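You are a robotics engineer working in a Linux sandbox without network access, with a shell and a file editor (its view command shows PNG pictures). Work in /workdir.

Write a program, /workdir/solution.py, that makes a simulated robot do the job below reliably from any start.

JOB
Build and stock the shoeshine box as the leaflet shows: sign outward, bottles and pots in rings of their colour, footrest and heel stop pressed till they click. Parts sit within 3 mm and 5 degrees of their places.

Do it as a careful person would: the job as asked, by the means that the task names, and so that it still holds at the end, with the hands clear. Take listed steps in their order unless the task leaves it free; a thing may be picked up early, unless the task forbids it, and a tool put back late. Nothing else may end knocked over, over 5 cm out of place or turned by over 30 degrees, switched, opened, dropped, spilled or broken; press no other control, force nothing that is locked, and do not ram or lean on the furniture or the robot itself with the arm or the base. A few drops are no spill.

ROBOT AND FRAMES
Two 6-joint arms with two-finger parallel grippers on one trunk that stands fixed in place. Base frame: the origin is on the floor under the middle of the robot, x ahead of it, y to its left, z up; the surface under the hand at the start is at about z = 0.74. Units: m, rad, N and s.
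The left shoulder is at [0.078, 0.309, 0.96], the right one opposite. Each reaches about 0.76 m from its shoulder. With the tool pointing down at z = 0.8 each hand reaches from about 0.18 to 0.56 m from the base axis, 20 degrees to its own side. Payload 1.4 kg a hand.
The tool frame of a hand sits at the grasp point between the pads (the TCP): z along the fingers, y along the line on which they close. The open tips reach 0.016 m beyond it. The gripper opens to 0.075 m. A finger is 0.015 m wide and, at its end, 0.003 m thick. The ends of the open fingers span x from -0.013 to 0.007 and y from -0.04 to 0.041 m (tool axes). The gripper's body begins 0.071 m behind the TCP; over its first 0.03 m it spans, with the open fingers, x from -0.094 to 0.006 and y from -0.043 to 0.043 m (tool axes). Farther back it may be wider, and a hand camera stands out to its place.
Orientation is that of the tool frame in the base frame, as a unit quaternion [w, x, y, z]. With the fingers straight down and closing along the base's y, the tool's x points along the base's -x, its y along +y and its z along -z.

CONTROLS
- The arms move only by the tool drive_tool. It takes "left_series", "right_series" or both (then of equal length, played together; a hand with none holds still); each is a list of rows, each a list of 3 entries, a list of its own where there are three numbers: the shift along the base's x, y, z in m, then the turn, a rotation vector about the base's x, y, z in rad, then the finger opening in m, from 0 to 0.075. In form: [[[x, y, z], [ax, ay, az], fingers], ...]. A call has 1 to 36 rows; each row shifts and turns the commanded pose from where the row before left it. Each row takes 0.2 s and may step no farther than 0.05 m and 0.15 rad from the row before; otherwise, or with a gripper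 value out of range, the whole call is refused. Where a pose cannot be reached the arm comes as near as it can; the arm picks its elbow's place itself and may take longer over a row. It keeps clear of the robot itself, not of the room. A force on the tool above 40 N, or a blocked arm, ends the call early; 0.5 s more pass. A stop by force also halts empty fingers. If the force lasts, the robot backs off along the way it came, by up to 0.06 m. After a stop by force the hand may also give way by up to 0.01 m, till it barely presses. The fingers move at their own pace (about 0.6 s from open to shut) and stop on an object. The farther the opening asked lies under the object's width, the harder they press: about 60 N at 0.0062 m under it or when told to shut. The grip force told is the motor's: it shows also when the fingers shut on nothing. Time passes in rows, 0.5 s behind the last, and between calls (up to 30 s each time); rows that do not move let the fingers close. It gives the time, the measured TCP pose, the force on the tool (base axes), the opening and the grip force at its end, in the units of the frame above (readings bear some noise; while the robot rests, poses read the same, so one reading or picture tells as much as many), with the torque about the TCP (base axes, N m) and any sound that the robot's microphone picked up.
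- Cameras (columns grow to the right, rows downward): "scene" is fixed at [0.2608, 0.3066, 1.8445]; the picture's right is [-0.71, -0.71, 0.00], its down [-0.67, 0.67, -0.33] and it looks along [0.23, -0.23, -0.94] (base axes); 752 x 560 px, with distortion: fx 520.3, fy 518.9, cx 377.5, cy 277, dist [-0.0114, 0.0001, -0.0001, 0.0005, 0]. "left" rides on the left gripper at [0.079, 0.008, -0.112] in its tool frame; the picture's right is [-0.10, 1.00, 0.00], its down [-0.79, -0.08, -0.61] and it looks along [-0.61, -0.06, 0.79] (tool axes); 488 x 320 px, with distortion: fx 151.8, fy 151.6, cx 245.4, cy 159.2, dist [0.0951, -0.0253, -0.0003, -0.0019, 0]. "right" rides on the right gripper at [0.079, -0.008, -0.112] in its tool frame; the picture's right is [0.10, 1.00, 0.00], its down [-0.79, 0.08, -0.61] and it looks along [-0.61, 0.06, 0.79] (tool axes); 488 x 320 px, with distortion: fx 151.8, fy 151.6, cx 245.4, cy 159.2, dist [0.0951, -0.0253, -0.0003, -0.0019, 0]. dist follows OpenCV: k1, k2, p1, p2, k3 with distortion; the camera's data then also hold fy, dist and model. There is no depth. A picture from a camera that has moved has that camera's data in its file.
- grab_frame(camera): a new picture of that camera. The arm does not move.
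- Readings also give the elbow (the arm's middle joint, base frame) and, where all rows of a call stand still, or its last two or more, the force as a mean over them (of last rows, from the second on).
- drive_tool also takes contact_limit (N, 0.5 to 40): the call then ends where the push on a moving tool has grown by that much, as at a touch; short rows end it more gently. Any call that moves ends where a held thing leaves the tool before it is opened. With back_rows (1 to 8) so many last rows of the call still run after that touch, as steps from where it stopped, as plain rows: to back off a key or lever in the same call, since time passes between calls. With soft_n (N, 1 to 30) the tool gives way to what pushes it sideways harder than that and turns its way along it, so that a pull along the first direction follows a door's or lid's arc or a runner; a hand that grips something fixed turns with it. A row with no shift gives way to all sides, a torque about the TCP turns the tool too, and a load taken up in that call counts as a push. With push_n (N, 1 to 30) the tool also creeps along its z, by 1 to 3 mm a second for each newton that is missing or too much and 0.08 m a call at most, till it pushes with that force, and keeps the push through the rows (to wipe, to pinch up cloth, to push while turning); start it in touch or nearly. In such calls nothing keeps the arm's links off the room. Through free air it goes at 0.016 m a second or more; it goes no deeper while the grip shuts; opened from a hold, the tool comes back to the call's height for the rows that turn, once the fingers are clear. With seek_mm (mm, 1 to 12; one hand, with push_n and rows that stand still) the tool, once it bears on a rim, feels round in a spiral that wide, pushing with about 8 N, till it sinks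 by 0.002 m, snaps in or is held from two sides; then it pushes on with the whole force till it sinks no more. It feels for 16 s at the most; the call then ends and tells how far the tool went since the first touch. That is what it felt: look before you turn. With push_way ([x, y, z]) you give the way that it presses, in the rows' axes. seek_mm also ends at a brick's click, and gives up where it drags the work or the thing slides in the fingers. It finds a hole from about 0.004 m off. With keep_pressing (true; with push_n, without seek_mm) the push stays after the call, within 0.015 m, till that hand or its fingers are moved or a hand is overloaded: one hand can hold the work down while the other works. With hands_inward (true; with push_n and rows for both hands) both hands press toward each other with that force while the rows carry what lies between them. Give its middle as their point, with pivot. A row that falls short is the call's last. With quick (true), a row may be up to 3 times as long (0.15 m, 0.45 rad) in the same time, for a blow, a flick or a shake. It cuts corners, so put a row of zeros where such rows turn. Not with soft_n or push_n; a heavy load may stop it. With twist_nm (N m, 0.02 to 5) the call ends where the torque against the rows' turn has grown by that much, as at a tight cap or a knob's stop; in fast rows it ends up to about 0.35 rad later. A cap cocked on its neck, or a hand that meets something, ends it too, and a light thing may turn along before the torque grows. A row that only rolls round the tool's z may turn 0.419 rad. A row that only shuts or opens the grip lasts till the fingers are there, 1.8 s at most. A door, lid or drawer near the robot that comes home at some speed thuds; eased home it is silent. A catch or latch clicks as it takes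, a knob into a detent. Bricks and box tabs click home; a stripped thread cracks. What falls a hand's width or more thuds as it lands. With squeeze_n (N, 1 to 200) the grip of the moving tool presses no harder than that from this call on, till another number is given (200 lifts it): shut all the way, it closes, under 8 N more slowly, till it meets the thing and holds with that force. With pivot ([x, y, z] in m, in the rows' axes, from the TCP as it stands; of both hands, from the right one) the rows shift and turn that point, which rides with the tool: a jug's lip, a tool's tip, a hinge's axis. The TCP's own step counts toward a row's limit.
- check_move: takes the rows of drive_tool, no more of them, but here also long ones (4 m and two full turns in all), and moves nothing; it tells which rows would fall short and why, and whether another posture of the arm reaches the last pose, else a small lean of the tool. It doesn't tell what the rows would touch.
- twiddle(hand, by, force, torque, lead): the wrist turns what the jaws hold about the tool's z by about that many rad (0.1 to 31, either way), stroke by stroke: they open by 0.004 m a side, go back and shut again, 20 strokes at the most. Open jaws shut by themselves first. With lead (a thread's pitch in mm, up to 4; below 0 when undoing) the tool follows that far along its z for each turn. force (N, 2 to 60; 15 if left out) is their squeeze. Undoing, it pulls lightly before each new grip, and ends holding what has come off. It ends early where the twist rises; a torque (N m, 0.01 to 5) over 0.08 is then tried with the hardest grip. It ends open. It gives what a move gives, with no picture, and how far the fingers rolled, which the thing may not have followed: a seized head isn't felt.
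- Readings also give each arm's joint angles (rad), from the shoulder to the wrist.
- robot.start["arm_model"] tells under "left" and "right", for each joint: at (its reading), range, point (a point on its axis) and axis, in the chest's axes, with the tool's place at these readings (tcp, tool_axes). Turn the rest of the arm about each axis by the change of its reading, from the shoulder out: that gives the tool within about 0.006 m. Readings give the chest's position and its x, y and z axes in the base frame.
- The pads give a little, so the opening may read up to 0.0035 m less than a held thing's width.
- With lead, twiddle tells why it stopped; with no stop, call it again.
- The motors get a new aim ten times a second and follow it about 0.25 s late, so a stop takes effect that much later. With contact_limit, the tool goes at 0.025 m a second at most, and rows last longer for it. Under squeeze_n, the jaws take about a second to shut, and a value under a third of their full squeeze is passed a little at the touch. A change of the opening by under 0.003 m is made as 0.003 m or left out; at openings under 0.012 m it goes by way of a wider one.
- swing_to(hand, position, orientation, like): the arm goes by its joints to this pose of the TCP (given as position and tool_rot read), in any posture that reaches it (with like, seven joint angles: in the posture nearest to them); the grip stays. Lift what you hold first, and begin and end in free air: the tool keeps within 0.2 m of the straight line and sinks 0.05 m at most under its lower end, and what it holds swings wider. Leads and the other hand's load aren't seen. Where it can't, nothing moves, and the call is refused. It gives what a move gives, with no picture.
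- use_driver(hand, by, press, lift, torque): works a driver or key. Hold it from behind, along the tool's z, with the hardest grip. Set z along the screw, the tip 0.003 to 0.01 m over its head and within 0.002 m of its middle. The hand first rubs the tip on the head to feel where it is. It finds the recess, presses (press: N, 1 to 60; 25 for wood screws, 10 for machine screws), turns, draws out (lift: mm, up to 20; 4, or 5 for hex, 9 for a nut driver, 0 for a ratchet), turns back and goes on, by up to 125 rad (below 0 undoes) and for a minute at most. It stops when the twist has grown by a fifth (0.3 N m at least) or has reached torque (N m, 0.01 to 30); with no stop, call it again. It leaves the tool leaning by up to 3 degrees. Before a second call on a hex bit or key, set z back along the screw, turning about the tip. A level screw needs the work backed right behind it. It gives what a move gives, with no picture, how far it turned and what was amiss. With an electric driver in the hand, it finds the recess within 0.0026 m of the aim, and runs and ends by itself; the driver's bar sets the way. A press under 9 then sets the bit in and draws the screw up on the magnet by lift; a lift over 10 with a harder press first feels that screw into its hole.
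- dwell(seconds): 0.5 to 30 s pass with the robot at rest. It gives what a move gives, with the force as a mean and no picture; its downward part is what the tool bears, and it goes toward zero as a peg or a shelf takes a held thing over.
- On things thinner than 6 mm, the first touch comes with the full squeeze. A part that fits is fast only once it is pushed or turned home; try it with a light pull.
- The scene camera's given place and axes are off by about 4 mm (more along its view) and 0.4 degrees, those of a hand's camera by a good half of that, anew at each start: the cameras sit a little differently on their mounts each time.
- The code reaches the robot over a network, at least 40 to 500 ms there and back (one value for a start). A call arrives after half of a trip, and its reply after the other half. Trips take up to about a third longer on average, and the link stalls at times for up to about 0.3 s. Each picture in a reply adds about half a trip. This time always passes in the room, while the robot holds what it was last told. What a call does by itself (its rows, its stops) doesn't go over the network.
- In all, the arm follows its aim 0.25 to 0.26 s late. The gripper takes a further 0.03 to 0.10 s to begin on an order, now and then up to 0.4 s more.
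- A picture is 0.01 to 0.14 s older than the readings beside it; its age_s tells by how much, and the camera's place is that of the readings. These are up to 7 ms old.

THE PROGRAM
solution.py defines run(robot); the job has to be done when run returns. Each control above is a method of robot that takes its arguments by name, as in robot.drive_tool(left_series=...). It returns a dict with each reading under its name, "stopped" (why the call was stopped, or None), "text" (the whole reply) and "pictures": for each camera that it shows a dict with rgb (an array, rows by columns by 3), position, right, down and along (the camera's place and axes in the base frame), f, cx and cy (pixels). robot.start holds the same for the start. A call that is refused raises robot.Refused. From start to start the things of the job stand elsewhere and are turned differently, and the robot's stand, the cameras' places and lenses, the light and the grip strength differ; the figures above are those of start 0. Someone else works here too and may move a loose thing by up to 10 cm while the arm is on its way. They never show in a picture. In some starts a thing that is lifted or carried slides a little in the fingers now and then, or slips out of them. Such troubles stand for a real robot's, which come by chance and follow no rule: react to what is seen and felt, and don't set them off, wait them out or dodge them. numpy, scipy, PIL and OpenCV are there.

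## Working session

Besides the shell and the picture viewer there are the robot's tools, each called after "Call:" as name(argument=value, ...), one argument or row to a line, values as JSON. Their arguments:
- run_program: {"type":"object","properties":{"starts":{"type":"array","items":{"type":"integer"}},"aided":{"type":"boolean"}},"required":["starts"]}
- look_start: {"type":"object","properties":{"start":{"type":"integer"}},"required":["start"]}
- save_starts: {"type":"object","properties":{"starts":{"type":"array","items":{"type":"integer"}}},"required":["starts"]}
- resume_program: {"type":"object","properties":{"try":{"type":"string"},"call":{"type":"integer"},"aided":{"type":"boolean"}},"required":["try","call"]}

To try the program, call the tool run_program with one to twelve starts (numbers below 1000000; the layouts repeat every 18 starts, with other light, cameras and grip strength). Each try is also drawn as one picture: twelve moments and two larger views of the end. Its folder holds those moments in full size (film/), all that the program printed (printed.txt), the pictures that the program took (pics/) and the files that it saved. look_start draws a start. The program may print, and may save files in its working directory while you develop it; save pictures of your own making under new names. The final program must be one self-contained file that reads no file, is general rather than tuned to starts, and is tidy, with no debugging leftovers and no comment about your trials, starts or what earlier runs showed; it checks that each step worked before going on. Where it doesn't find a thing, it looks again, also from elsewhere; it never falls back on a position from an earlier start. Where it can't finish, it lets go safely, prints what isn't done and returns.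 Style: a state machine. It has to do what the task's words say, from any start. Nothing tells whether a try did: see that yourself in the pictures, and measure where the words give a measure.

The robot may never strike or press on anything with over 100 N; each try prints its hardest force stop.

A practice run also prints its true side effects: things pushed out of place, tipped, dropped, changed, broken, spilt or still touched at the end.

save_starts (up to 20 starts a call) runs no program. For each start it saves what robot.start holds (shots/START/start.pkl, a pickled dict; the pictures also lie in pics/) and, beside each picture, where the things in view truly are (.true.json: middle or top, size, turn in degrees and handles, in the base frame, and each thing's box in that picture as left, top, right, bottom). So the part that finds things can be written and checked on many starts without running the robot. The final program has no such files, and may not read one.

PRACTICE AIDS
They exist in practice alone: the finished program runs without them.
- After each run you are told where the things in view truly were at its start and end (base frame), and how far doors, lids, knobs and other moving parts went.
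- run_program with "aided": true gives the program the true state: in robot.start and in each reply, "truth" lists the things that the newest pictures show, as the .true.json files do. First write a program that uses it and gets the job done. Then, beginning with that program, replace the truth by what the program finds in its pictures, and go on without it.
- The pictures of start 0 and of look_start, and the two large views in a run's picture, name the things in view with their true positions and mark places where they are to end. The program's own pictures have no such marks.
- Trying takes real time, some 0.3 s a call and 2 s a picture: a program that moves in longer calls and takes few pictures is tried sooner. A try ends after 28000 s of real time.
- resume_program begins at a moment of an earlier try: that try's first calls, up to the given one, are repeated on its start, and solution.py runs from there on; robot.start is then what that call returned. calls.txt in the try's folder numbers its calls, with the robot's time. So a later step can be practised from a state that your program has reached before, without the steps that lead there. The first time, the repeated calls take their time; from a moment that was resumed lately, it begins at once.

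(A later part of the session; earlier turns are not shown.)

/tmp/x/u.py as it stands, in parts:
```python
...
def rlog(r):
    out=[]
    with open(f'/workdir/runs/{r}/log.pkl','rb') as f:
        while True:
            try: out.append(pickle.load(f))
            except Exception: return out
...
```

```bash
cd /workdir && cat src/30_vision.py
```

```text
# ------------------------------------------------------------------------------ vision

# In pixels: the error of one point on an edge, and the error that a stretch of edge shares.
EDGE_NOISE, EDGE_BIAS = 0.6, 0.2
LARGE = 60 * MM


def sample(image, pixels, mode=cv2.INTER_LINEAR):
    return cv2.remap(image, np.ascontiguousarray(pixels, np.float32), None, mode,
                     borderMode=cv2.BORDER_REPLICATE)


class Outline:
    """The edges of a shape that show from one eye point, in the shape's own frame."""

    def __init__(self, shape, eye, focal=np.inf):
        edges = shape.edges
        facing = edges["normals"] @ eye > shape.face_offsets
        rim = facing[:, 0] != facing[:, 1]
        shows = np.flatnonzero(rim | (facing[:, 0] & edges["sharp"]))
        sight = eye - edges["point"][shows]
        spacing = shape.step * MM * norm(np.cross(edges["along"][shows], sight)) / dot(sight, sight)
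        shows = shows[np.arange(len(shows)) * 0.618 % 1 < spacing * focal / 1.3]
        edges, rim, first = edges[shows], rim[shows], facing[shows, 0]
        sight = unit(eye - edges["point"])
        bisector = unit(edges["normals"].sum(axis=1))
        out = unit(np.cross(edges["along"], sight))
        out *= np.sign(dot(out, np.where(rim[:, None], bisector, -edges["inward"])))[:, None]
        inset = bisector / dot(bisector, edges["normals"][:, 0])[:, None]
        bulge = np.where(rim[:, None], out, bisector) - inset
        self.point = edges["point"] + edges["rounding"][:, None] * bulge
        self.along, self.stretch, self.out, self.rim = edges["along"], edges["stretch"], out, rim
        slant = dot(np.where(first[:, None], *edges["normals"].swapaxes(0, 1)), sight)
        self.mirroring = rim & edges["sharp"] & (slant < 0.13)
        self.inner = np.where(first, edges["colours"][:, 0], edges["colours"][:, 1])
        self.outer = np.where(rim, -1, edges["colours"][:, 1])

    def keep(self, chosen):
        for name, values in vars(self).items():
            setattr(self, name, values[chosen])


@dataclasses.dataclass(eq=False)
class Fit:
    """A pose found in a picture, what the picture tells of it, and how well it matches."""

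    pose: np.ndarray
    information: np.ndarray
    pull: np.ndarray
    support: float
    fill: float
    spill: float
    shown: float
    moved: bool = False
    tinted: bool = False

    @property
    def merit(self):
        return (self.support + self.fill - 0.7 * self.spill) / 2

    @property
    def sure(self):
        return self.support > 0.7 and (self.fill > 0.5 or self.tinted)

    @property
    def good(self):
        return self.sure or self.support > 0.45 and self.fill > 0.35

    @property
    def amiss(self):
        return not self.good and self.support < 0.55


class View:
    """One picture, with the means to compare shapes with it."""

    def __init__(self, picture, viewpoint, number, arm=None):
        self.viewpoint, self.number, self.arm = viewpoint, number, arm
        self.rgb = picture["rgb"].astype(np.float32)
        self.size = np.array(self.rgb.shape[1::-1])
        self.focal = np.array([picture["f"], picture.get("fy", picture["f"])])
        self.centre = np.array([picture["cx"], picture["cy"]])
        self.distortion = np.array(picture.get("dist", np.zeros(5)), float)
        self.widest = 1.1 * (self._rays(grid(*zip((0, 0), self.size)))[:, :2] ** 2).sum(1).max()
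        self.features = None
        self.likeness = {}
        self.riders = []
        self.fits = {}

    @property
    def pose(self):
        return self.viewpoint.local

    @property
    def robot_bodies(self):
        return [(solids, self.pose @ local) for solids, local in self.riders]

    def _rays(self, pixels):
        ideal = ((np.array(pixels, float) - self.centre) / self.focal).reshape(-1, 1, 2)
        flat = cv2.undistortPoints(ideal, np.eye(3), self.distortion).reshape(-1, 2)
        return np.c_[flat, np.ones(len(flat))]

    def on_level(self, pixels, z):
        """Where the rays of these pixels come down on the level z."""
        rays = self._rays(pixels) @ self.pose[:3, :3].T
        return self.pose[:3, 3] + rays * (z - self.pose[2, 3]) / np.minimum(rays[:, 2:], -1e-3)

    def project(self, points):
        x, y, depth = np.moveaxis((points - self.pose[:3, 3]) @ self.pose[:3, :3], -1, 0)
        x, y = x / np.maximum(depth, 1e-3), y / np.maximum(depth, 1e-3)
        square = x * x + y * y
        share = self.widest / np.maximum(square, self.widest)
        square = square * share
        k1, k2, p1, p2, k3 = self.distortion
        gain = 1 + square * (k1 + square * (k2 + square * k3)) + 2 * share * (p1 * y + p2 * x)
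        return np.stack([(x * gain + p2 * square) * self.focal[0] + self.centre[0],
                         (y * gain + p1 * square) * self.focal[1] + self.centre[1]], -1)

    def contains(self, pixels, border=2):
        inside = (pixels >= border) & (pixels <= self.size - 1 - border)
        return inside[..., 0] & inside[..., 1]

    def at(self, image, pixels):
        index = np.clip(np.rint(pixels), 0, self.size - 1).astype(int)
        return image[index[..., 1], index[..., 0]]

    def pixel_size(self, point):
        return norm(point - self.pose[:3, 3]) / self.focal[0]

    def eye(self, place):
        return (self.pose[:3, 3] - place[:3, 3]) @ place[:3, :3]

    def cover(self, bodies, grow=0):
        """The mask of the pixels that these (solids, pose) pairs cover."""
        mask = np.zeros(self.rgb.shape[:2], np.uint8)
        for solids, place in bodies:
            for solid in solids:
                corners = apply(place, np.r_[solid.corners, solid.triangles.mean(axis=1)])
                corners = corners[(corners - self.pose[:3, 3]) @ self.pose[:3, 2] > 0.01]
                if len(corners) > 2:
                    pixels = np.rint(self.project(corners)).astype(np.int32)
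                    cv2.fillConvexPoly(mask, cv2.convexHull(pixels), 1)
        return cv2.dilate(mask, np.ones((2 * grow + 1,) * 2, np.uint8)) > 0

    def balance(self, bare_table, usual):
        """Takes colour cast and shading from the pixels that show the table top."""
        logs = np.log(cv2.GaussianBlur(self.rgb, (0, 0), 0.6) + 12)
        features = logs @ np.array([(1 / 3, 1, 0), (1 / 3, -1, -1), (1 / 3, 0, 1)], np.float32)
        greys = self.at(features, bare_table)
        grey = np.median(np.r_[greys, features[::99, 0]], axis=0) if usual is None else usual
        for width in (0.08, 0.05, 0.03, 0.03):
            alike = (norm((greys - grey)[:, 1:]) < width) & (greys[:, 0] > grey[0] - 0.5)
            grey = np.median(np.r_[greys[alike], [grey] * 10], axis=0)
        coarse = grid(np.linspace(-1, 1, 24), np.linspace(-1, 1, 24))[:, ::-1]
        terms, everywhere = (np.c_[np.ones(len(at)), at, at ** 2, at.prod(axis=1)]
                             for at in (2 * bare_table[alike] / self.size - 1, coarse))
        shading, brighter = np.zeros(6), greys[alike, 0] - grey[0]
        for _ in range(4):
            weighted = terms.T / (1 + ((brighter - terms @ shading - 0.03) / 0.08) ** 2)
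            shading = np.linalg.solve(weighted @ terms + 2 * np.eye(6), weighted @ brighter)
        features -= grey
        features[..., 0] -= cv2.resize(np.clip(everywhere @ shading, -0.35, 0.2).reshape(24, 24),
                                       tuple(self.size))
        self.features = cv2.split(features)
        return grey

    def _density(self, colour):
        bright, red, blue, *spreads = COLOURS[COLOUR_NAMES[colour]]
        hue = np.arctan2(blue, red)
        cos, sin = float(np.cos(hue)), float(np.sin(hue))
        redder, bluer = self.features[1] - red, self.features[2] - blue
        offsets = (self.features[0] - bright, redder * cos + bluer * sin,
                   bluer * cos - redder * sin)
        square = sum((offset / spread) ** 2 for offset, spread in zip(offsets, spreads))
        return np.exp(-0.5 * np.minimum(square, 80)) / float(np.prod(spreads))

    def like(self, colour):
        """For each pixel, how much it looks like this colour, from 0 to 1."""
        if colour in self.likeness:
            return self.likeness[colour]
        own, rival = self._density(colour), self._density(PRINT if colour == TABLE else TABLE)
        result = own / (own + rival + ANY_COLOUR)
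        if colour == PRINT:
            marks = cv2.morphologyEx(self.features[0], cv2.MORPH_BLACKHAT, np.ones((5, 5))) > 0.06
            result = np.minimum(1 - self.like(TABLE), 7 * cv2.GaussianBlur(marks * 1.0, (0, 0), 4))
        return self.likeness.setdefault(colour, result)

    def _like_at(self, colours, pixels):
        result = np.zeros(pixels.shape[:2], np.float32)
        for colour in np.unique(colours[colours >= 0]):
            result[colours == colour] = sample(self.like(colour), pixels[colours == colour])
        return result

    def hiders(self, shape, place, bodies):
        """Those solids of the bodies that may stand between the camera and the shape."""
        eye = self.pose[:3, 3]
        sight = apply(place, shape.middle)[0] - eye
        found = []
        for solids, body_pose in bodies:
            centres = apply(body_pose, np.array([solid.middle for solid in solids])) - eye
            share = np.clip(centres @ sight / (sight @ sight), 0, 1)
            apart = norm(centres - np.outer(share, sight)) - share * shape.radius - 0.01
            near = [solid for solid, way in zip(solids, apart) if way < solid.radius]
            found += [(near, body_pose)] * bool(near)
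        return found

    def shows(self, points, shape, place, others):
        """Which of the shape's points are in the picture and not hidden."""
        world = apply(place, points)
        seen = self.contains(self.project(world)) & (world[:, 2] > TABLE_Z - 0.01)
        world = world + 3 * MM * unit(self.pose[:3, 3] - world)
        return (seen & in_sight(self.pose[:3, 3], world, [(shape.solids, place)], -1.3 * MM)
                & in_sight(self.pose[:3, 3], world, others, 0.8 * MM))

    def _template(self, shape, place, others=None, most=130):
        """Points on the shape and just outside it, with their colours and weights."""
        eye = self.eye(place)
        patches = shape.patches
        weights = patches["area"] * dot(patches["normal"], unit(eye - patches["point"]))
        facing = weights > 0.15 * patches["area"]
        patches, weights = patches[facing], weights[facing]
        outline = Outline(shape, eye, self.focal[0])
        outline.keep(outline.outer < 0)
        halo = outline.point + outline.out * (2.2 * self.pixel_size(place[:3, 3]) + 0.5 * MM)
        if others is None:
            inner = np.unique((np.arange(most) * 0.618 % 1 * len(patches)).astype(int))
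            outer = np.arange(0, len(halo), 1 + 2 * len(halo) // most)
            total = weights[inner].sum()
        else:
            inner = self.shows(patches["point"], shape, place, others)
            outer = self.shows(halo, shape, place, others)
            total = weights.sum()
        beyond = eye + 3 * (halo[outer] - eye)
        free = ~np.any([solid.hides(eye, beyond, 0) for solid in shape.solids], axis=0)
        free |= ~outline.rim[outer]
        return (apply(place, patches["point"][inner])[:, None], patches["colour"][inner],
                weights[inner] / total, apply(place, halo[outer][free])[:, None],
                outline.inner[outer][free])

    def match(self, shape, place, others):
        """How well the colours fit on the shape and around it, and how much of it shows."""
        inner, colours, weights, halo, halo_colours = self._template(shape, place, others)
        if not len(inner):
            return 0.0, 0.0, 0.0
        fill = self._like_at(colours, self.project(inner))[:, 0] @ weights / weights.sum()
        spill = self._like_at(halo_colours, self.project(halo)).mean() if len(halo) else 0.0
        return fill, spill, weights.sum()

    def scan(self, shape, place, shifts, taken):
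        """How well the shape fits after each shift.  Taken pixels count as undecided."""
        inner, colours, weights, halo, halo_colours = self._template(shape, place)
        values = []
        for points, names, undecided in ((inner, colours, 0.35), (halo, halo_colours, 0.15)):
            pixels = self.project(points + shifts)
            open_to_see = self.contains(pixels, 0) & ~self.at(taken, pixels)
            values.append(np.where(open_to_see, self._like_at(names, pixels), undecided))
        return weights @ values[0] - 0.7 * values[1].sum(axis=0) / max(1, len(halo))

    def _find_edges(self, outline, place, reach):
        """Looks across each model edge for the picture's edge with fitting colours."""
        pixels, ahead, beside = (self.project(apply(place, outline.point + 1e-4 * way))
                                 for way in (0, outline.along, outline.out))
        across = unit(ahead - pixels)[:, ::-1] * (1, -1)
        across *= np.sign(dot(across, beside - pixels))[:, None]
        steps = np.arange(-reach - 2, reach + 2.01, 0.5)
        line = pixels[:, None] + across[:, None] * steps[:, None]
        values = sample(self.rgb, line, cv2.INTER_CUBIC)
        change = values[:, 4:-2] - values[:, 2:-4] + 0.5 * (values[:, 5:-1] - values[:, 1:-5])
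        strength = norm(change)
        before, peak, after = strength[:, :-2], strength[:, 1:-1], strength[:, 2:]
        inner = self._like_at(outline.inner, line)
        outer = np.where(outline.outer[:, None] < 0, 1 - 0.7 * inner,
                         self._like_at(outline.outer, line))
        fitting = (0.15 + 0.85 * inner[:, :-8]) * (0.15 + 0.85 * outer[:, 8:])
        steps = steps[4:-4]
        quality = peak / (peak + 30) * fitting * ((peak >= before) & (peak > after) & (peak > 9))
        rows = np.arange(len(pixels))
        best = np.argmax(quality * np.exp(-0.5 * (steps / reach) ** 2), axis=1)
        a, b, c = before[rows, best], peak[rows, best], after[rows, best]
        offsets = steps[best] + np.clip(0.25 * (a - c) / np.minimum(a - 2 * b + c, -1e-6), -1, 1)
        return pixels + across * offsets[:, None], across, quality[rows, best]

    def _fit(self, shape, start, others, expected, covariance, reaches):
        """Fits the shape's edges to the picture, given what is known of its pose."""
        place = start
        prior = np.linalg.inv(covariance)
        for reach in reaches:
            outline = Outline(shape, self.eye(place), self.focal[0])
            outline.keep(self.shows(outline.point, shape, place, others))
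            if len(outline.point) < 12:
                return None
            found, across, quality = self._find_edges(outline, place, reach)
            crease = outline.inner == outline.outer
            trust = (np.minimum(1, quality / 0.3) / EDGE_NOISE ** 2
                     * np.select([outline.mirroring, crease], [0.01, 0.3], 1))
            share = 1 / (1 + EDGE_BIAS ** 2 * np.bincount(outline.stretch, trust))[outline.stretch]
            for _ in range(3):
                points = apply(place, outline.point)
                pixels = self.project(points)
                miss = dot(found - pixels, across)
                slope = dot(self.project(points + 1e-5 * np.eye(3)[:, None]) - pixels,
                            across).T / 1e-5
                slope = np.c_[slope, np.cross(points - place[:3, 3], slope)]
                weights = trust * share / (1 + (miss / (0.4 * reach)) ** 2) ** 2
                information = slope.T @ (slope * weights[:, None])
                pull = slope.T @ (weights * miss) + information @ twist_between(expected, place)
                place = nudged(expected, np.linalg.solve(information + prior, pull))
        votes = ~crease / np.sqrt(1 + 0.1 * np.bincount(outline.stretch))[outline.stretch]
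        support = votes @ ((abs(miss) < 0.8) & (quality > 0.06)) / (votes.sum() + 2)
        return Fit(place, information, pull, support, *self.match(shape, place, others))

    def examine(self, shape, expected, bodies, doubt, slack):
        """Fits a shape near where it is expected.  Gives None if too little of it shows."""
        if not self.contains(self.project(apply(expected, shape.patches["point"][::7]))).any():
            return None
        pixel = self.pixel_size(apply(expected, shape.middle)[0])
        others = self.hiders(shape, expected, self.robot_bodies + bodies)
        shown = self.match(shape, expected, others)[2]
        if shown < 0.2 or shown * (shape.radius / pixel) ** 2 < 30:
            return None
        unsure = np.sqrt(np.trace(doubt[:3, :3]))
        fits = [self._fit(shape, expected, others, expected, 4 * doubt, (4, 3, 2, 1.5))]
        if fits[0] and fits[0].support < 0.9:
            fits.append(self._fit(shape, expected, others, expected, doubt + slack,
                                  (5, 4, 3, 2, 1.5)))
        if fits[-1] and (unsure > 3 * pixel or not fits[-1].sure):
            sights = [(self, self.cover(others))]
            starts = [climb(sights, shape, expected, max(0.6 * unsure, 2 * pixel), 0.06,
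                            self.pose[:3, :3].T)[1]]
            if shape.radius > LARGE and not fits[-1].good:
                starts.append(best_swing(sights, shape, expected, slack))
            reach = np.clip(round(0.2 * shape.radius / pixel), 4, 9)
            fits += [self._fit(shape, start, others, expected, doubt + 4 * slack,
                               (reach, reach, 4, 3, 2, 1.5)) for start in starts]

        def worth(fit):
            twist = twist_between(expected, fit.pose)
            return (fit.merit + 0.03 * (fit is fits[0])
                    - 0.015 * np.sqrt(twist @ np.linalg.solve(doubt + slack, twist)))

        return max(filter(None, fits), key=worth, default=None)


def best_place(sights, shape, starts, shifts):
    """The best score and pose among the shifted starts, over (view, taken pixels) pairs."""
    scores = np.mean([[view.scan(shape, start, shifts, taken) for start in starts]
                      for view, taken in sights], axis=0) - 0.01 * norm(shifts)
    start, shift = np.unravel_index(np.argmax(scores), scores.shape)
    return scores[start, shift], shifted(starts[start], shifts[shift])


def best_swing(sights, shape, place, slack):
    """The best pose along the way in which the shape moves most easily."""
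    scale = np.repeat((1, shape.radius), 3)
    ways, variances = np.linalg.svd(slack * np.outer(scale, scale))[:2]
    twists = np.outer(np.linspace(-3, 3, 19), np.sqrt(variances[0]) * ways[:, 0] / scale)
    return best_place(sights, shape, [nudged(place, each) for each in twists], np.zeros((1, 3)))[1]


def climb(sights, shape, place, step, angle, axes=np.eye(3)):
    """Improves a pose by shifts along the first two axes and turns about the third."""
    score = 0.0
    for scale in (1.0, 0.5, 0.25):
        middle = apply(place, shape.middle)[0]
        starts = [pose(middle) @ turned(axes[2], turn * scale) @ pose(-middle) @ place
                  for turn in dict.fromkeys([0, -angle, angle])]
        shifts = grid(*[np.arange(-3, 4) * step * scale] * 2) @ axes[:2]
        score, place = best_place(sights, shape, starts, shifts)
    return score, place
```

```bash
cd /workdir/dev && cat t.sh; cat mv.py; cat rp.py; ./t.sh 043_start112 690 760 . 220
```

```text
# t.sh RUN a b [pattern] [width]
awk -v a=$2 -v b=$3 '$1>=a && $1<=b' /workdir/runs/$1/trace.txt | grep -v '==' | grep -E "${4:-.}" | sed -E 's/ sd\[[^]]*\]//; s/ [0-9]+s / /; s/([0-9]\.[0-9])[0-9]([] ])/\1\2/g' | cut -c1-${5:-130}
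# "moved" verdicts on held things: jump in hand, error without and with
from u import *; import glob, sol as S
C=cat(S)
for run in [r.split('/')[-1] for a in sys.argv[1:] for r in sorted(glob.glob(f'/workdir/runs/{a}_*'))]:
    held=None; prev=None; out=[]; ch=S.Chain(S.Node(S.Ground(S.Belief()),np.eye(4),S.spread(0,0)))
    for k,kw,e in rlog(run):
        if k=='trace': state=e['a'][1]
        if k=='op' and e['name']=='take': held=e['args'][1][1]; side=e['args'][0][1]; prev=None; pitch=np.degrees(np.arctan2(-e['args'][2][2,0],-e['args'][2][2,2]))
        if k=='op' and e['name'] in('leave','lose'): held=None
        if k=='grab_frame': truth=e.get('truth',[])
        if k=='belief' and held:
            i=side=='right'; ch.stand.local=e['stands'][i]; T=ch.tool(e['arms'][i][0]); P=e['things'][held]; f=e['fits'].get(held)
            mid=lambda n,P: S.apply(P,C[n].shape.middle)[0]
            c=[t for t in truth if held.startswith(tname(t))]; t=min(c,key=lambda t:S.norm(t['centre']-mid(held,P)),default=None); fr=[t for t in truth if tname(t)=='frame']
            if f and f[4] and prev is not None and t:
                o=mid('frame',e['things']['frame'])-fr[0]['centre'] if fr else 0
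                a,b=(S.norm(mid(held,Q)-t['centre']-o)*1e3 for Q in(T@prev,P)); ang=np.degrees(S.norm(S.twist_between(T@prev,P)[3:]))
                if abs(a-b)>1: out.append('%d %s %s p%.0f %s %.0f° %.1f>%.1f%s'%(e['n'],held[:9],state[:2],pitch,'own' if e['side']==side else 'W',ang,a,b,' BAD'*int(b>a)))
            prev=S.inverse(T)@P
    if out: print(run[1:3]+run[9:],'; '.join(out[:8]))
# rp.py run a b name: replays the belief and prints fits and errors of a thing
from u import *; import sol as S
run,a,b,name=sys.argv[1],int(sys.argv[2]),int(sys.argv[3]),sys.argv[4]
if len(sys.argv)>5: exec(sys.argv[5])
for W,r,st,th,op in ops(S,load(run)):
    if r.n>b: break
    if r.n>=a and op in('look','confirm','take'):
        t=W.things[name]; v=W.views[-1]; f=v.fits.get(t); tr=true_of(S,r.truth,t); F=W.things['frame']; tf=true_of(S,r.truth,F)
        e=(t.middle-tr['centre']-(F.middle-tf['centre'] if tf else 0))*1e3 if tr else ''
        print(r.n,st,v.arm and v.arm.side[0],f and '%.2f/%.2f/%.2f %s'%(f.support,f.fill,f.shown,'M'*int(f.moved)),e,'tilt %.1f'%np.degrees(np.arccos(min(1,t.pose[2,2]))),tr and tr['tilt'])
690 check [0.1 -0.2 -0.8] [-0.0 -0.1 -0.0] fit 0.98
690 hop right True 1.9 heel stop [-10.9 0.0 25.6] 55.00
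696 grasp off [-0.3 0.5 0.7] [0.1 0.1 0.3]
697 gap 37.4 40.00
698 carry cost 1.06
701    view right heel stop 0.47/0.04/1.00
701 watch left heel stop [-0.5 -0.1 0.5 -1.0 0.8 0.7] 1.41
703    view left rack moved 0.81/0.88/0.38, heel stop moved 0.60/0.81/0.17
703 align [-3.5 0.4 -7.7] [0.0 -0.9 0.2] 6.7 fit 0.60
706    view right heel stop 0.40/0.04/0.97
706 align [0.2 2.0 1.4] [-0.3 -0.7 0.4] 3.5 fit 0.40
709    view right heel stop 0.44/0.04/1.00
709 align [-0.0 -0.0 0.0] [0.0 0.6 -0.0] 0.6 fit 0.44
711    view left heel stop moved 0.78/0.79/0.15
712    view right heel stop 0.38/0.05/0.94
712 entered 1.9 fit 0.38
715    view right heel stop 0.60/0.03/0.97
715 align [1.1 -2.6 2.8] [-13.3 0.5 0.1] 18.0 fit 0.60
715 mishap the heel stop is far off its way
717 carry cost inf
727 found heel stop [0.7 0.7] [0.6 -0.2 0.7] 0.00
727 hop right False 13.9 heel stop [-10.2 -8.5 12.0] 158.88
730    view right heel stop 0.25/0.67/1.00
731    view right heel stop 0.41/0.72/1.00
733 hop right False 14.4 heel stop [-8.5 -10.2 12.0] 168.88
738    view right block moved 0.79/0.98/0.22, heel stop 0.36/0.90/1.00
738 grasp off [-0.1 0.2 1.4] [-0.2 -0.2 -0.0]
739 gap 0.0 24.00
740 mishap the fingers missed the heel stop
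741 hop right False 14.9 heel stop [-10.2 -8.5 12.0] 158.88
744    view right heel stop 0.39/0.62/0.98
745    view right heel stop 0.36/0.66/1.00
751    view right heel stop 0.24/0.35/0.99
753    view right heel stop 0.00/0.00/1.00
757    view right heel stop 0.31/0.06/0.85
```

```bash
cd /workdir/dev && export OMP_NUM_THREADS=1 OPENBLAS_NUM_THREADS=1 && cat ov.py && time python ov.py 043_start112 3 "heel stop" 698 701 703 705 706 711 712 714 715
```

```text
# usage: ov.py run k focus n1 n2 ...   (focus: thing name or '-' for whole picture; 'raw:' prefix for no overlay)
import sys; from u import *; import sol as S
run,k,focus=sys.argv[1],float(sys.argv[2]),sys.argv[3]; L=load(run); C=cat(S); ims=[]
raw=focus.startswith('raw:'); focus=focus.replace('raw:','')
for n in map(int,sys.argv[4:]):
    v,b,rep=bview(S,L,n); box=None
    if focus!='-':
        PP=b['things'][focus] if focus in b['things'] else PP; px=v.project(S.apply(PP,C[focus].shape.corners)); lo=np.clip(px.min(0)-22,0,v.size); hi=np.clip(px.max(0)+22,0,v.size); box=(*lo,*hi)
    im=cv2.resize(v.rgb.astype(np.uint8),None,fx=k,fy=k,interpolation=cv2.INTER_CUBIC)
    B=[(C[m].shape.solids,P) for m,P in b['things'].items()]
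    for m,P in b['things'].items():
        if raw: break
        sh=C[m].shape; o=S.Outline(sh,v.eye(P)); o.keep(v.shows(o.point,sh,P,[x for x in B if x[1] is not P]))
        for u in v.project(S.apply(P,o.point)):
            x,y=np.rint((u+.5)*k-.5).astype(int)
            if 0<=y<im.shape[0] and 0<=x<im.shape[1]: im[y:y+1+(k>2.5),x:x+1+(k>2.5)]=(255,255,0) if m==focus else (0,255,0)
    if box is not None:
        x0,y0,x1,y1=(np.array(box)*k).astype(int); im=im[y0:y1,x0:x1]
    im=np.ascontiguousarray(im[::-1,::-1] if v.size[1]==320 else im); cv2.putText(im,str(n),(2,12),0,.45,(255,0,255),1); ims.append(im)
w=max(i.shape[1] for i in ims); M=tile(ims,max(1,min(len(ims),1500//w))); wr('ov',M); print(M.shape)
(496, 1300, 3)
real	0m1.507s
user	0m1.391s
sys	0m0.064s
```

View /workdir/v/ov.png

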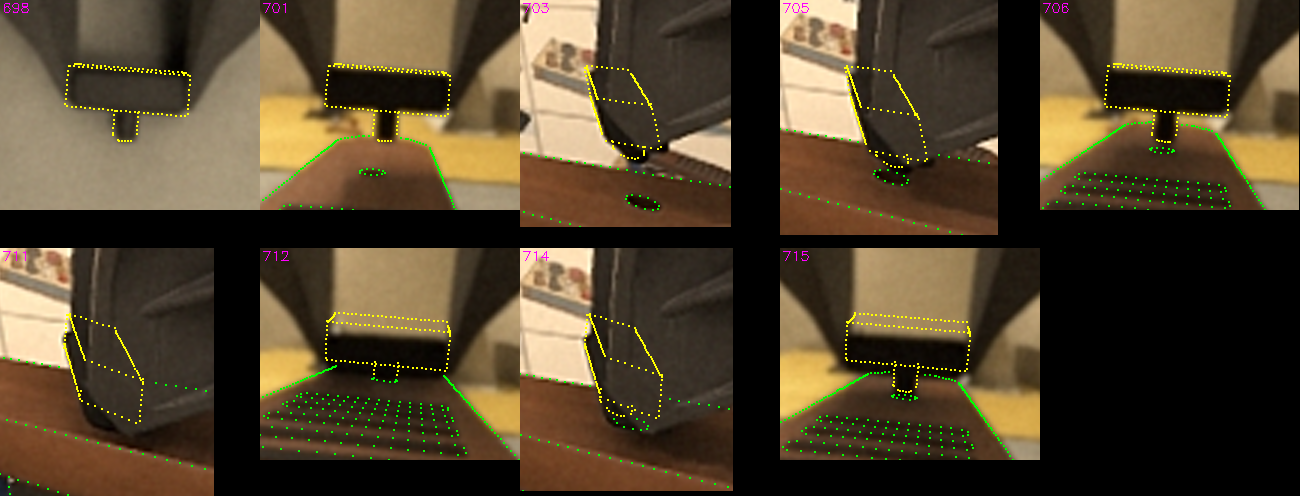

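```bash
cd /workdir && grep -n "COLOURS" -A28 src/20_shapes.py | head -50; grep -n -i "heel" src/55_kinds.py src/20_shapes.py; cat dev/u.py
```

```text
7:COLOURS = {
8-    "table": (-0.12, 0.00, 0.00, 0.14, 0.02, 0.02),
9-    "blue": (-0.56, -0.42, 0.46, 0.30, 0.19, 0.08),
10-    "walnut": (-0.53, 0.32, -0.25, 0.28, 0.08, 0.035),
11-    "birch": (0.15, 0.13, -0.24, 0.22, 0.06, 0.03),
12-    "oak": (-0.30, 0.21, -0.27, 0.24, 0.08, 0.025),
13-    "beech": (-0.03, 0.15, -0.26, 0.25, 0.06, 0.025),
14-    "teak": (-0.42, 0.28, -0.18, 0.24, 0.08, 0.03),
15-    "orange": (-0.25, 0.35, -0.31, 0.26, 0.08, 0.03),
16-    "brown": (-0.70, 0.42, -0.30, 0.25, 0.13, 0.04),
17-    "red": (-0.66, 0.92, -0.05, 0.26, 0.28, 0.06),
18-    "black": (-0.98, 0.02, 0.00, 0.28, 0.04, 0.04),
19-    "bristle": (-0.95, 0.12, -0.12, 0.28, 0.09, 0.05),
20-    "rubber": (-0.75, 0.18, -0.11, 0.20, 0.08, 0.04),
21-    "white": (0.25, 0.02, -0.01, 0.24, 0.03, 0.02),
22-    "label": (-0.14, 0.05, -0.09, 0.28, 0.04, 0.025),
23-    "sign": (-0.09, 0.04, -0.12, 0.28, 0.10, 0.04),
24-    "steel": (-0.36, 0.12, -0.08, 0.30, 0.14, 0.04),
25-    "print": (0.20, 0.03, -0.06, 0.15, 0.035, 0.02),
26-}
27:COLOUR_NAMES = list(COLOURS)
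28-TABLE, PRINT = COLOUR_NAMES.index("table"), COLOUR_NAMES.index("print")
29-ANY_COLOUR = 15
30-
31-EDGE = np.dtype([("point", float, 3), ("along", float, 3), ("normals", float, (2, 3)),
32-                 ("inward", float, 3), ("colours", int, 2), ("rounding", float),
33-                 ("sharp", bool), ("stretch", int)])
34-PATCH = np.dtype([("point", float, 3), ("normal", float, 3), ("colour", int), ("area", float)])
35-
36-
37-class Shape:
38-    """Convex solids with sampled edges and coloured patches.  Measures are given in mm."""
39-
40-    def __init__(self, colour, step=3.0, patch=4.0):
41-        self.colour = COLOUR_NAMES.index(colour)
42-        self.step, self.patch = step, patch
43-        self.solids = []
44-        self.edges = np.zeros(0, EDGE)
45-        self.patches = np.zeros(0, PATCH)
46-
47-    @functools.cached_property
48-    def corners(self):
49-        return np.vstack([solid.corners for solid in self.solids])
50-
51-    @functools.cached_property
52-    def middle(self):
53-        return (self.corners.min(axis=0) + self.corners.max(axis=0)) / 2
54-
55-    @functools.cached_property
src/55_kinds.py:57:def heel_stop_kind():
src/55_kinds.py:62:    return Kind(heel_stop_shape(), 2, 0.1, grasps, [(0, 90, 0), (0, 180, 0)])
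src/55_kinds.py:110:        "heel stop": heel_stop_kind()}
src/55_kinds.py:149:    Step(11, "heel stop", (HEEL_HOLE_X, 0, DECK_TOP + 88 - PIN_LENGTH), PIN_LENGTH, "footrest",
src/20_shapes.py:183:RECESS_DEPTH, HEEL_HOLE_X, PIN_LENGTH, BATTEN_HEIGHT = 4, -40, 10, 16
src/20_shapes.py:266:    shape = Shape("teak", 2.5, 5).prism(outline, 0, 18, rounding=2).disc(HEEL_HOLE_X, 0, 18, 4.2)
src/20_shapes.py:272:def heel_stop_shape():
import pickle, numpy as np, cv2, json, sys, time
np.set_printoptions(precision=2,suppress=True,linewidth=170)
def rlog(r):
    out=[]
    with open(f'/workdir/runs/{r}/log.pkl','rb') as f:
        while True:
            try: out.append(pickle.load(f))
            except Exception: return out
def wr(n,im): cv2.imwrite(f'/workdir/v/{n}.png',np.ascontiguousarray(np.clip(im,0,255).astype(np.uint8)[...,::-1]))
def tile(ims,cols):
    h=max(i.shape[0] for i in ims);w=max(i.shape[1] for i in ims);rows=(len(ims)+cols-1)//cols
    M=np.zeros((rows*h,cols*w,3),np.uint8)
    for k,i in enumerate(ims): M[k//cols*h:k//cols*h+i.shape[0],k%cols*w:k%cols*w+i.shape[1]]=i
    return M
class Stub:
    def __init__(s,start): s.start=start
def moves(L,S):
    """yields (side, chain, q0, cmds, q1, kw, reply) of each drive call"""
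    r=Stub(L[0][2]); b=S.Belief(); A={h:S.Arm(r,h,b) for h in('left','right')}
    for n,kw,rep in L[1:]:
        if n!='drive_tool': continue
        for h,a in A.items():
            q0=a.angles; a.reply=rep; a.angles=a.solve(a._read_tool())
            if h+'_series' in kw:
                C=[a.command]
                for row in kw[h+'_series']: C.append(S.nudged(C[-1],np.r_[row[0],row[1]]))
                a.command=a._read_tool() if rep['stopped'] else C[-1]
                yield h,a,q0,a.solve(np.array(C)),a.angles,kw,rep
TN={'box frame':'frame','well deck':'deck','buffing brush':'brush','round dauber':'dauber','end panel':'end panel','pillar':'pillar'}
def tname(t): return TN.get(t['name'],t['name'].replace(' dye','').replace(' cream',''))
def tpose(S,t): return S.pose(np.array(t['centre'])*(1,1,0)+(0,0,t['foot_top_z'][0]))@S.turned(S.EZ,np.radians(t['yaw']))
class Replay:
    def __init__(s,L): s.start=L[0][2]; s.next=None
    def grab_frame(s,camera): return s.next
def replay(S,L,W,r):
    """yields (view, reply) for each logged picture"""
    for n,kw,rep in L[1:]:
        if n=='drive_tool':
            for a in W.arms:
                if a.side+'_series' in kw: a.note(rep)
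        elif n=='grab_frame':
            r.next=rep; yield W.look({a.side:a for a in W.arms}.get(kw['camera'])),rep
def draw(S,view,things,k=2,box=None,hide=None,robot=False):
    im=cv2.resize(view.rgb.astype(np.uint8),None,fx=k,fy=k,interpolation=cv2.INTER_CUBIC)
    for t in things:
        sh,P=(t.shape,t.pose) if hasattr(t,'shape') else t
        o=S.Outline(sh,view.eye(P)); o.keep(view.shows(o.point,sh,P,view.hiders(sh,P,hide.bodies(t)+view.robot_bodies) if hide else []))
        for u in view.project(S.apply(P,o.point)):
            x,y=np.rint((u+.5)*k-.5).astype(int)
            if 0<=y<im.shape[0] and 0<=x<im.shape[1]: im[y,x]=(0,255,0)
    if robot:
        m=cv2.resize(view.cover(view.robot_bodies).astype(np.uint8),None,fx=k,fy=k,interpolation=0); im[(m-cv2.erode(m,np.ones((3,3))))>0]=(255,0,255)
    if box is not None:
        x0,y0,x1,y1=(np.array(box)*k).astype(int); im=im[max(y0,0):y1,max(x0,0):x1]
    return im[::-1,::-1] if view.size[1]==320 else im
SURV=['006_start0']+[f'014_start{i}' for i in (19,21,22,26,27,29,31,34)]
def truth_world(S,L,cov=None):
    r=Replay(L); W=S.World(r); T={}
    for n,kw,rep in L:
        for t in rep.get('truth',[]): T[(tname(t),)+(tuple(t['centre']) if tname(t) in('dauber','end panel','pillar') else ())]=t
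    for k,t in T.items():
        th=[x for x in W.things.values() if x.name.startswith(k[0]) and not x.known][0]
        th.reset(W.ground,tpose(S,t),S.spread((.3,.3,.1),(.02,.02,.3)) if cov is None else cov); th.known=True; th.true=tpose(S,t)
    return r,W
def ortho(S,view,P,x0,x1,y0,y1,res,tick=10):
    xs=np.arange(x0,x1,res);ys=np.arange(y1,y0,-res); X=np.stack([*np.meshgrid(xs,ys),np.zeros((len(ys),len(xs)))],-1)*1e-3
    im=np.clip(S.sample(view.rgb,view.project(S.apply(P,X)),cv2.INTER_CUBIC),0,255).astype(np.uint8).copy()
    for x in np.arange(np.ceil(x0/tick)*tick,x1,tick):
        for y in np.arange(np.ceil(y0/tick)*tick,y1,tick):
            big=x%(5*tick)==0 and y%(5*tick)==0
            cv2.circle(im,(int(round((x-x0)/res)),int(round((y1-y)/res))),2 if x==y==0 else int(big),(255,0,0) if big else (0,255,0),-1)
    return im
def tw(S,run):
    L=rlog(run); r,W=truth_world(S,L)
    for v,rep in replay(S,L,W,r): pass
    return W
def load(run):
    """log with pictures loaded lazily"""
    L=rlog(run); 
    import glob,os
    F=sorted(glob.glob(f'/workdir/runs/{run}/pics/*.png'),key=lambda f:int(os.path.basename(f).split('_')[0])); F=[f for f in F if '/000_' not in f]
    for e,f in zip([e for e in L if e[0]=='grab_frame'],F): e[2]['file']=f; assert e[1]['camera'] in os.path.basename(f)
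    return L
def pic(rep,cam):
    p=rep['pictures'][cam]
    if p['rgb'] is None: p={**p,'rgb':cv2.imread(rep['file'])[...,::-1]}
    return p
class VP:
    def __init__(s,P): s.local=P
def bview(S,L,n):
    """(view, belief, reply) of the picture of call n as logged"""
    kw,rep=[(e[1],e[2]) for e in L if e[0]=='grab_frame' and e[2]['n']==n][0]
    b=[e[2] for e in L if e[0]=='belief' and e[2]['n']==n][0]
    return S.View(pic(rep,kw['camera']),VP(b['cam']),n),b,rep
_CAT={}
def cat(S):
    if not _CAT: _CAT.update(S.catalogue())
    return _CAT
class Feed:
    def __init__(s,L): s.start=L[0][2]; s.g=iter([e for e in L if e[0]=='grab_frame']); s.n=0; s.truth=[]
    def grab_frame(s,camera):
        _,kw,rep=next(s.g); assert kw['camera']==camera; s.n=rep['n']; s.truth=rep.get('truth',[]); return {**rep,'pictures':{camera:pic(rep,camera)}}
def ops(S,L):
    """replays the world operations; yields (W, feed, state, thing, op name)"""
    r=Feed(L); W=S.World(r); st=(None,None); A={a.side:a for a in W.arms}
    dec=lambda a: {'#arm':lambda:A[a[1]],'#thing':lambda:W.things[a[1]],'#ground':lambda:W.ground}[a[0]]() if isinstance(a,tuple) and a and isinstance(a[0],str) and a[0][0]=='#' else a
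    for n,kw,rep in L[1:]:
        if n=='drive_tool':
            for a in W.arms:
                if a.side+'_series' in kw: a.note(rep)
        elif n=='dwell':
            for a in W.arms: a.note(rep)
        elif n=='trace': st=rep['a'][1:]
        elif n=='op':
            try: getattr(W,rep['name'])(*map(dec,rep['args']),**{k:dec(x) for k,x in rep['kw'].items()})
            except StopIteration: return
            yield W,r,st[0],st[1],rep['name']
def true_of(S,truth,th):
    c=[t for t in truth if th.name.startswith(tname(t))]; t=min(c,key=lambda t:S.norm(t['centre']-th.middle),default=None)
    return t if t and S.norm(t['centre']-th.middle)<0.03 else None
```

```bash
cd /workdir && cat src/80_pilot.py; ls runs | tail -50 | tr '\n' ' '
```

```text
# ------------------------------------------------------------------------------ moving

TRAVEL_SPEED, RISING_SPEED, SINKING_SPEED = 0.2, 0.09, 0.06
HEADROOM = 16 * MM
# Room to keep on the way, the most first, as (level of the relief, swing of the load in the pads).
BERTHS = [(5, 15 * DEG), (4, 10 * DEG), (3, 5 * DEG), (2, 0.0)]
JUST_APART, WELL_APART = 28 * MM, 60 * MM
TUCKED_UP = np.array([0, -0.3, -0.2, -1.1, 0, 0])
# Postures as (swing toward the other arm in degrees, reach, pitch in degrees).
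PARKED = {"left": (-35, 0.22, 5), "right": (0, 0.22, 5)}
LOOKOUTS = {"right": [(55, 0.39, 8), (30, 0.25, 0), (15, 0.46, 15), (0, 0.39, 6)],
            "left": [(-10, 0.27, 0), (-10, 0.43, 10), (30, 0.46, 15), (38, 0.33, 0)]}


def high_posture(arm, swing, reach, pitch):
    swing = -arm.sign * swing * DEG
    place = arm.stand.local[:3, 3] + (reach * np.cos(swing), reach * np.sin(swing), 0.02)
    return arm.limited(arm.solve(hand_pose(place, swing, pitch * DEG)))


def paced(arm, postures, speed):
    """The way through these postures, resampled to one posture for each row."""
    steps = np.maximum(norm(np.diff(arm.tool(postures)[:, :3, 3], axis=0)) / (ROW_TIME * speed),
                       norm(np.diff(postures, axis=0)) / 0.14)
    way = np.r_[0, np.cumsum(steps)]
    rows = np.linspace(0, way[-1], int(np.ceil(way[-1] - 1e-3)) + 1)[1:]
    return np.transpose([np.interp(rows, way, angles) for angles in postures.T])


class Pilot:
    """Takes the arms from posture to posture, clear of the things and of each other."""

    def __init__(self, world):
        self.world = world

    def other(self, arm):
        return self.world.arms[arm is self.world.arms[0]]

    @staticmethod
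    def _cloud(arm, postures, swing=0.0):
        """Points that cover the arm and its load, each as low as a swing may bring it."""
        points = arm.points(postures, arm.gap)
        if arm.held:
            tools, load = arm.tool(postures), apply(arm.held.local, arm.held.shape.skin)
            dips = swing * abs(np.cross(EY, load) @ tools[..., 2, :3, None])
            points = np.concatenate([points, apply(tools, load) - dips * EZ], -2)
        return points

    def apart(self, arm, postures, bay=None):
        """For each posture, how far it stays from the other arm, as that is or in a bay."""
        other = self.other(arm)
        tree = KDTree(self._cloud(other, other.posture if bay is None else bay).reshape(-1, 3)[::2])
        cloud = self._cloud(arm, postures)[:, ::1 + len(postures) // 100]
        return np.minimum(tree.query(cloud, distance_upper_bound=WELL_APART)[0].min(1), WELL_APART)

    def _lifts(self, arm, line, relief, level, swing):
        """How far each posture has to be raised to pass over the obstacles, or None."""
        lifts = np.zeros(len(line))
        for _ in range(5):
            raised = arm.raised(line, lifts)
            lacking = relief.depth(self._cloud(arm, raised, swing), level).max(axis=1) + HEADROOM
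            if lacking.max() < 3 * MM:
                return lifts if arm.self_clearance(raised[1:-1]).min() > 0.075 else None
            lifts = maximum_filter1d(np.clip(lifts + np.maximum(lacking, 0), 0, 0.3), 3)
            lifts = np.minimum(np.maximum.accumulate(lifts),
                               np.maximum.accumulate(lifts[::-1])[::-1])
        return None

    def _routes(self, arm, goal, relief):
        """Yields the rows of ways straight up, across and straight down to a posture."""
        start = arm.limited(arm.posture)
        middle = (start + goal) / 2
        vias = (middle, np.r_[start[0], goal[1:]], np.r_[goal[0], start[1:]],
                np.r_[high_posture(arm, 15, 0.33, 10)[:5], middle[5]])
        for berth, via in itertools.product(BERTHS, vias):
            line = paced(arm, np.array([start, via, goal]), TRAVEL_SPEED / 2)
            line = np.vstack([start, start, line, goal])
            lifts = self._lifts(arm, line, relief, *berth)
            if lifts is not None:
                up, down = (arm.raised(np.tile(end, (12, 1)), np.linspace(0, lift, 12))
                            for end, lift in ((start, lifts[0]), (goal, lifts[-1])))
                yield np.vstack([start, paced(arm, up, RISING_SPEED),
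                                 paced(arm, arm.raised(line, lifts), TRAVEL_SPEED),
                                 paced(arm, down[::-1], SINKING_SPEED)])

    def _route(self, arm, goal, relief, choices):
        """Of the first few ways, the one farthest from the other arm; after a balk, the next."""
        paths = itertools.islice(self._routes(arm, goal, relief), 4 if arm.balks else choices)
        paths = sorted(paths, key=lambda path: ((WELL_APART - self.apart(arm, path)) ** 8).sum())
        return paths[arm.balks % len(paths)] if paths else None

    def make_room(self, arm, postures):
        other = self.other(arm)
        bays = (other.posture, high_posture(other, *PARKED[other.side]))
        self._withdraw(other, next((bay for bay in bays
                                    if self.apart(arm, postures, bay).min() > JUST_APART),
                                   TUCKED_UP))

    def travel(self, arm, goal, insist=True):
        path = self._route(arm, goal, Relief(self.world, arm.held), 1 if insist else 4)
        if path is None:
            raise Mishap(f"there is no free way for the {arm.side} arm")
        if insist:
            self.make_room(arm, path)
        arm.follow(path)
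        arm.balks = 0

    def _withdraw(self, arm, bay):
        if norm(bay - arm.posture) > 0.1:
            self.travel(arm, bay, insist=False)

    def park(self, arm):
        self._withdraw(arm, high_posture(arm, *PARKED[arm.side]))

    def glide(self, arm, goal, speed=SINKING_SPEED, free=True):
        """Goes straight to a tool pose nearby."""
        path = arm.limited(arm.line(goal, speed))
        self.make_room(arm, path[-1:])
        arm.follow(path, free)

    @staticmethod
    def rise(arm, height):
        way = arm.raised(np.tile(arm.posture, (8, 1)), np.linspace(0, height, 8))
        arm.follow(paced(arm, way, SINKING_SPEED))

    def let_down(self, arm):
        """Lowers what the arm holds onto whatever lies under it, and opens the fingers."""
        relief = Relief(self.world, arm.held)
        drop = min(relief.depth(self._cloud(arm, arm.posture), 0).max(), 0)
        self.glide(arm, shifted(arm.pose, drop * EZ), free=False)
        arm.set_fingers(widest_opening(arm, relief), rows=3)

    def look_around(self, arm, shift=0):
        """Yields views of the table from high up, swung by shift degrees."""
        for swing, reach, pitch in LOOKOUTS[arm.side]:
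            self.travel(arm, high_posture(arm, swing + shift, reach, pitch))
            yield self.world.look(arm)
        self.park(arm)
        yield self.world.look(arm)

    def _vantages(self, arm, target, worth, relief):
        """Free postures whose camera points at the target, the most promising first."""
        aims = grid(np.arange(-180, 180, 15), np.arange(-10, 61, 10), (-35, 0, 35), (4, 18),
                    (0.15, 0.19, 0.24, 0.3, 0.38))
        yaw, pitch, aside, ahead = aims[:, :4].T * DEG
        tools = np.tile(np.eye(4), (len(aims), 1, 1))
        tools[:, :3, :3] = rot(np.outer(yaw, EZ)) @ rot(np.outer(-pitch, EY)) @ FINGERS_DOWN[:3, :3]
        rays = unit(np.c_[-np.tan(ahead), np.tan(aside), np.ones(len(aims))]) * aims[:, 4:]
        tools[:, :3, 3] = target - apply(tools, (arm.camera.local[:3, 3] + rays)[:, None])[:, 0]
        postures = arm.solve(tools)
        eyes = (tools @ arm.camera.local)[:, :3, 3]
        value = (worth(eyes) * (arm.leeway(postures) > 0.08) * (arm.self_clearance(postures) > 0.09)
                 / (1 + 0.06 * norm(postures - arm.posture) + 0.1 * abs(aside)))
        order = np.argsort(-value)[:np.count_nonzero(value > 0)]
        other = self.other(arm)
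        bay = other.raised(np.tile(other.posture, (5, 1)), np.arange(-40, 121, 40) * MM)
        for first in range(0, len(order), 400):
            best = order[first:first + 400]
            depth = relief.depth(arm.points(postures[best], arm.gap)).max(axis=1)
            apart = self.apart(arm, postures[best], bay)
            value[best] *= np.sqrt(apart / WELL_APART)
            best = best[(depth < -HEADROOM) & (apart > JUST_APART)]
            yield from zip(value[best], eyes[best], postures[best])

    def watch(self, arms, thing, points, worth):
        """Brings one of the arms to where its camera sees these points of a thing best."""
        relief, points = Relief(self.world), apply(thing.pose, points)
        options = []
        for arm in arms:
            bodies = self.world.bodies() + self.other(arm).bodies()
            vantages = self._vantages(arm, points.mean(axis=0), worth, relief)
            for value, eye, posture in itertools.islice(vantages, 80):
                seen = in_sight(eye, points + 4 * MM * unit(eye - points), bodies, 0)
                options.append((value * seen.mean(), arm, posture))
        for value, arm, posture in sorted(options, key=lambda option: -option[0])[:12]:
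            path = self._route(arm, posture, relief, 3)
            if value > 0 and path is not None and all(self.apart(arm, path)[2:] > JUST_APART):
                trace("watch", arm.side, thing.name, posture, value) #DEV
                arm.follow(path)
                return self.world.look(arm)
        return None
033_start38 033_start39 033_start42 033_start5 033_start61 033_start62 033_start63 033_start64 033_start65 033_start66 033_start68 034_start67 034_start69 034_start70 034_start71 034_start72 034_start73 034_start74 034_start75 034_start76 034_start77 034_start78 034_start84 035_start100 035_start101 035_start102 035_start103 035_start104 035_start105 035_start106 035_start107 035_start108 035_start109 035_start110 035_start111 036_start103 037_start103 038_start103 039_start103 040_start103 041_start103 042_start103 043_start103 043_start112 043_start113 043_start114 043_start115 043_start116 043_start117 043_start119 
```

```bash
cd /workdir/dev && export OMP_NUM_THREADS=1 OPENBLAS_NUM_THREADS=1 && sed -n 268,284p ../src/20_shapes.py && cat > hc.py <<'EOF'
# fits of the held heel stop, own camera and watcher, per run
from u import *; import glob
name=sys.argv[1]
for run in [r.split('/')[-1] for a in sys.argv[2:] for r in sorted(glob.glob(f'/workdir/runs/{a}_*'))]:
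    held=None; own=[]; wat=[]
    for k,kw,e in rlog(run):
        if k=='op' and e['name']=='take': held=e['args'][1][1]; side=e['args'][0][1]; pitch=np.degrees(np.arctan2(-e['args'][2][2,0],-e['args'][2][2,2]))
        if k=='op' and e['name'] in('leave','lose'): held=None
        if k=='belief' and held==name:
            f=e['fits'].get(held)
            (own if e['side']==side else wat).append(f if f else None); p=pitch
    if own:
        o=np.array([f[:3] for f in own if f]); w=np.array([f[:3] for f in wat if f])
        print(run[1:3]+run[9:],'p%.0f'%p,'own n%d'%len(o),np.median(o,0),o.min(0),'| W %d/%d'%(len(w),len(wat)),np.median(w,0) if len(w) else '')
EOF
python hc.py "heel stop" 033 034 043
```

```text
        shape.stripe(3, 18, x, 0, 18, "rubber")
    return shape


def heel_stop_shape():
    shape = Shape("black", 1.5, 3)
    shape.prism(rectangle(7, 20), PIN_LENGTH, PIN_LENGTH + 14, rounding=2.5)
    return shape.lathe([(2.5, 0, None), (4, 1.5, None), (4, PIN_LENGTH, None)],
                       lids=(True, False))


def block_shape():
    return Shape("oak", 3, 4).prism(rectangle(26, 20), 0, 14).disc(0, 0, 14, 4.5)


def leaflet_shape():
    return Shape("print", 10, 16).prism(rectangle(210, 150, 0, 150), -2, 0)Traceback (most recent call last):
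  File "/workdir/dev/hc.py", line 13, in <module>
    o=np.array([f[:3] for f in own if f]); w=np.array([f[:3] for f in wat if f])
ValueError: setting an array element with a sequence. The requested array has an inhomogeneous shape after 2 dimensions. The detected shape was (14, 3) + inhomogeneous part.
```

```bash
cd /workdir/dev && export OMP_NUM_THREADS=1 OPENBLAS_NUM_THREADS=1 && grep -n "fits" rec.py | cut -c1-260; sed -i 's/f\[:3\]/f[1:4]/g' hc.py; python hc.py "heel stop" 033 034 043
```

```text
21:    f = job.world.views[-1].fits.get(job.thing)
32:        fits={t.name: (f.pose, f.support, f.fill, f.shown, f.moved) for t, f in view.fits.items() if f})))
33:    bad = ['%s %s%.2f/%.2f/%.2f' % (t.name, 'moved ' * int(f.moved), f.support, f.fill, f.shown) for t, f in view.fits.items() if f and (f.moved or not f.good and (f.shown > .5 or t.parent in world.arms))]
3337 p55 own n14 [0.78 0.09 0.95] [0.7  0.03 0.89] | W 8/8 [0.68 0.54 0.7 ]
3338 p55 own n10 [0.8  0.35 0.93] [0.68 0.03 0.89] | W 5/5 [0.63 0.66 0.61]
3339 p55 own n21 [0.84 0.04 1.  ] [0.74 0.01 0.88] | W 14/14 [0.64 0.46 0.68]
3342 p15 own n15 [0.7  0.86 0.96] [0.33 0.32 0.89] | W 4/4 [0.68 0.38 0.9 ]
335 p65 own n10 [0.74 0.42 0.93] [0.47 0.14 0.19] | W 8/8 [0.68 0.45 0.77]
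3361 p5 own n17 [0.6  0.79 0.97] [0.46 0.44 0.89] | W 5/5 [0.66 0.27 0.93]
3362 p55 own n9 [0.81 0.94 0.96] [0.72 0.13 0.88] | W 4/4 [0.65 0.5  0.62]
3363 p55 own n17 [0.77 0.08 0.99] [0.62 0.04 0.89] | W 12/12 [0.8  0.45 0.79]
3364 p55 own n12 [0.72 0.58 0.91] [0.58 0.04 0.88] | W 4/6 [0.78 0.2  0.37]
3365 p55 own n11 [0.76 0.04 0.95] [0.62 0.02 0.89] | W 5/6 [0.76 0.35 0.48]
3366 p-50 own n4 [0.7  0.74 0.95] [0.63 0.71 0.94] | W 0/0 
3368 p25 own n14 [0.71 0.2  0.95] [0.49 0.02 0.88] | W 5/5 [0.79 0.39 0.8 ]
3467 p55 own n15 [0.81 0.5  0.94] [0.46 0.34 0.88] | W 10/10 [0.78 0.54 0.43]
3469 p45 own n51 [0.56 0.13 1.  ] [0.39 0.03 0.91] | W 42/42 [0.65 0.53 0.53]
3470 p55 own n13 [0.86 0.48 1.  ] [0.7  0.35 0.89] | W 7/7 [0.81 0.55 0.78]
3471 p55 own n11 [0.71 0.07 0.95] [0.43 0.03 0.89] | W 6/6 [0.71 0.57 0.54]
3472 p55 own n13 [0.78 0.21 0.95] [0.72 0.05 0.88] | W 7/7 [0.77 0.57 0.72]
3473 p55 own n11 [0.73 0.95 0.91] [0.66 0.02 0.88] | W 5/5 [0.79 0.31 0.71]
3474 p-25 own n8 [0.71 0.64 0.95] [0.54 0.04 0.91] | W 2/2 [0.76 0.38 0.17]
3475 p55 own n13 [0.65 0.06 0.92] [0.41 0.01 0.89] | W 8/8 [0.8  0.64 0.54]
3476 p55 own n7 [0.83 0.06 1.  ] [0.72 0.04 0.89] | W 6/6 [0.74 0.53 0.34]
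3477 p65 own n9 [0.72 0.39 0.94] [0.28 0.05 0.35] | W 6/6 [0.74 0.39 0.76]
3478 p15 own n13 [0.85 0.88 1.  ] [0.48 0.18 0.95] | W 7/7 [0.61 0.27 0.92]
3484 p55 own n10 [0.73 0.3  0.92] [0.19 0.14 0.84] | W 5/5 [0.71 0.75 0.48]
43103 p55 own n11 [0.76 0.37 0.93] [0.48 0.17 0.89] | W 6/6 [0.69 0.5  0.54]
43112 p55 own n6 [0.46 0.04 0.97] [0.38 0.03 0.94] | W 4/5 [0.69 0.76 0.21]
43113 p65 own n8 [0.65 0.42 0.93] [0.55 0.14 0.92] | W 5/5 [0.7  0.46 0.72]
43114 p55 own n18 [0.83 0.57 0.96] [0.55 0.01 0.88] | W 8/8 [0.64 0.4  0.67]
43115 p-0 own n12 [0.66 0.79 0.94] [0.49 0.4  0.89] | W 5/5 [0.65 0.39 0.89]
43116 p20 own n18 [0.77 0.18 0.97] [0.6  0.09 0.89] | W 12/12 [0.69 0.33 0.45]
43117 p25 own n21 [0.85 0.9  1.  ] [0.36 0.22 0.93] | W 15/15 [0.7  0.43 1.  ]
43119 p55 own n17 [0.8  0.05 0.99] [0.71 0.03 0.88] | W 9/11 [0.68 0.06 0.3 ]
```

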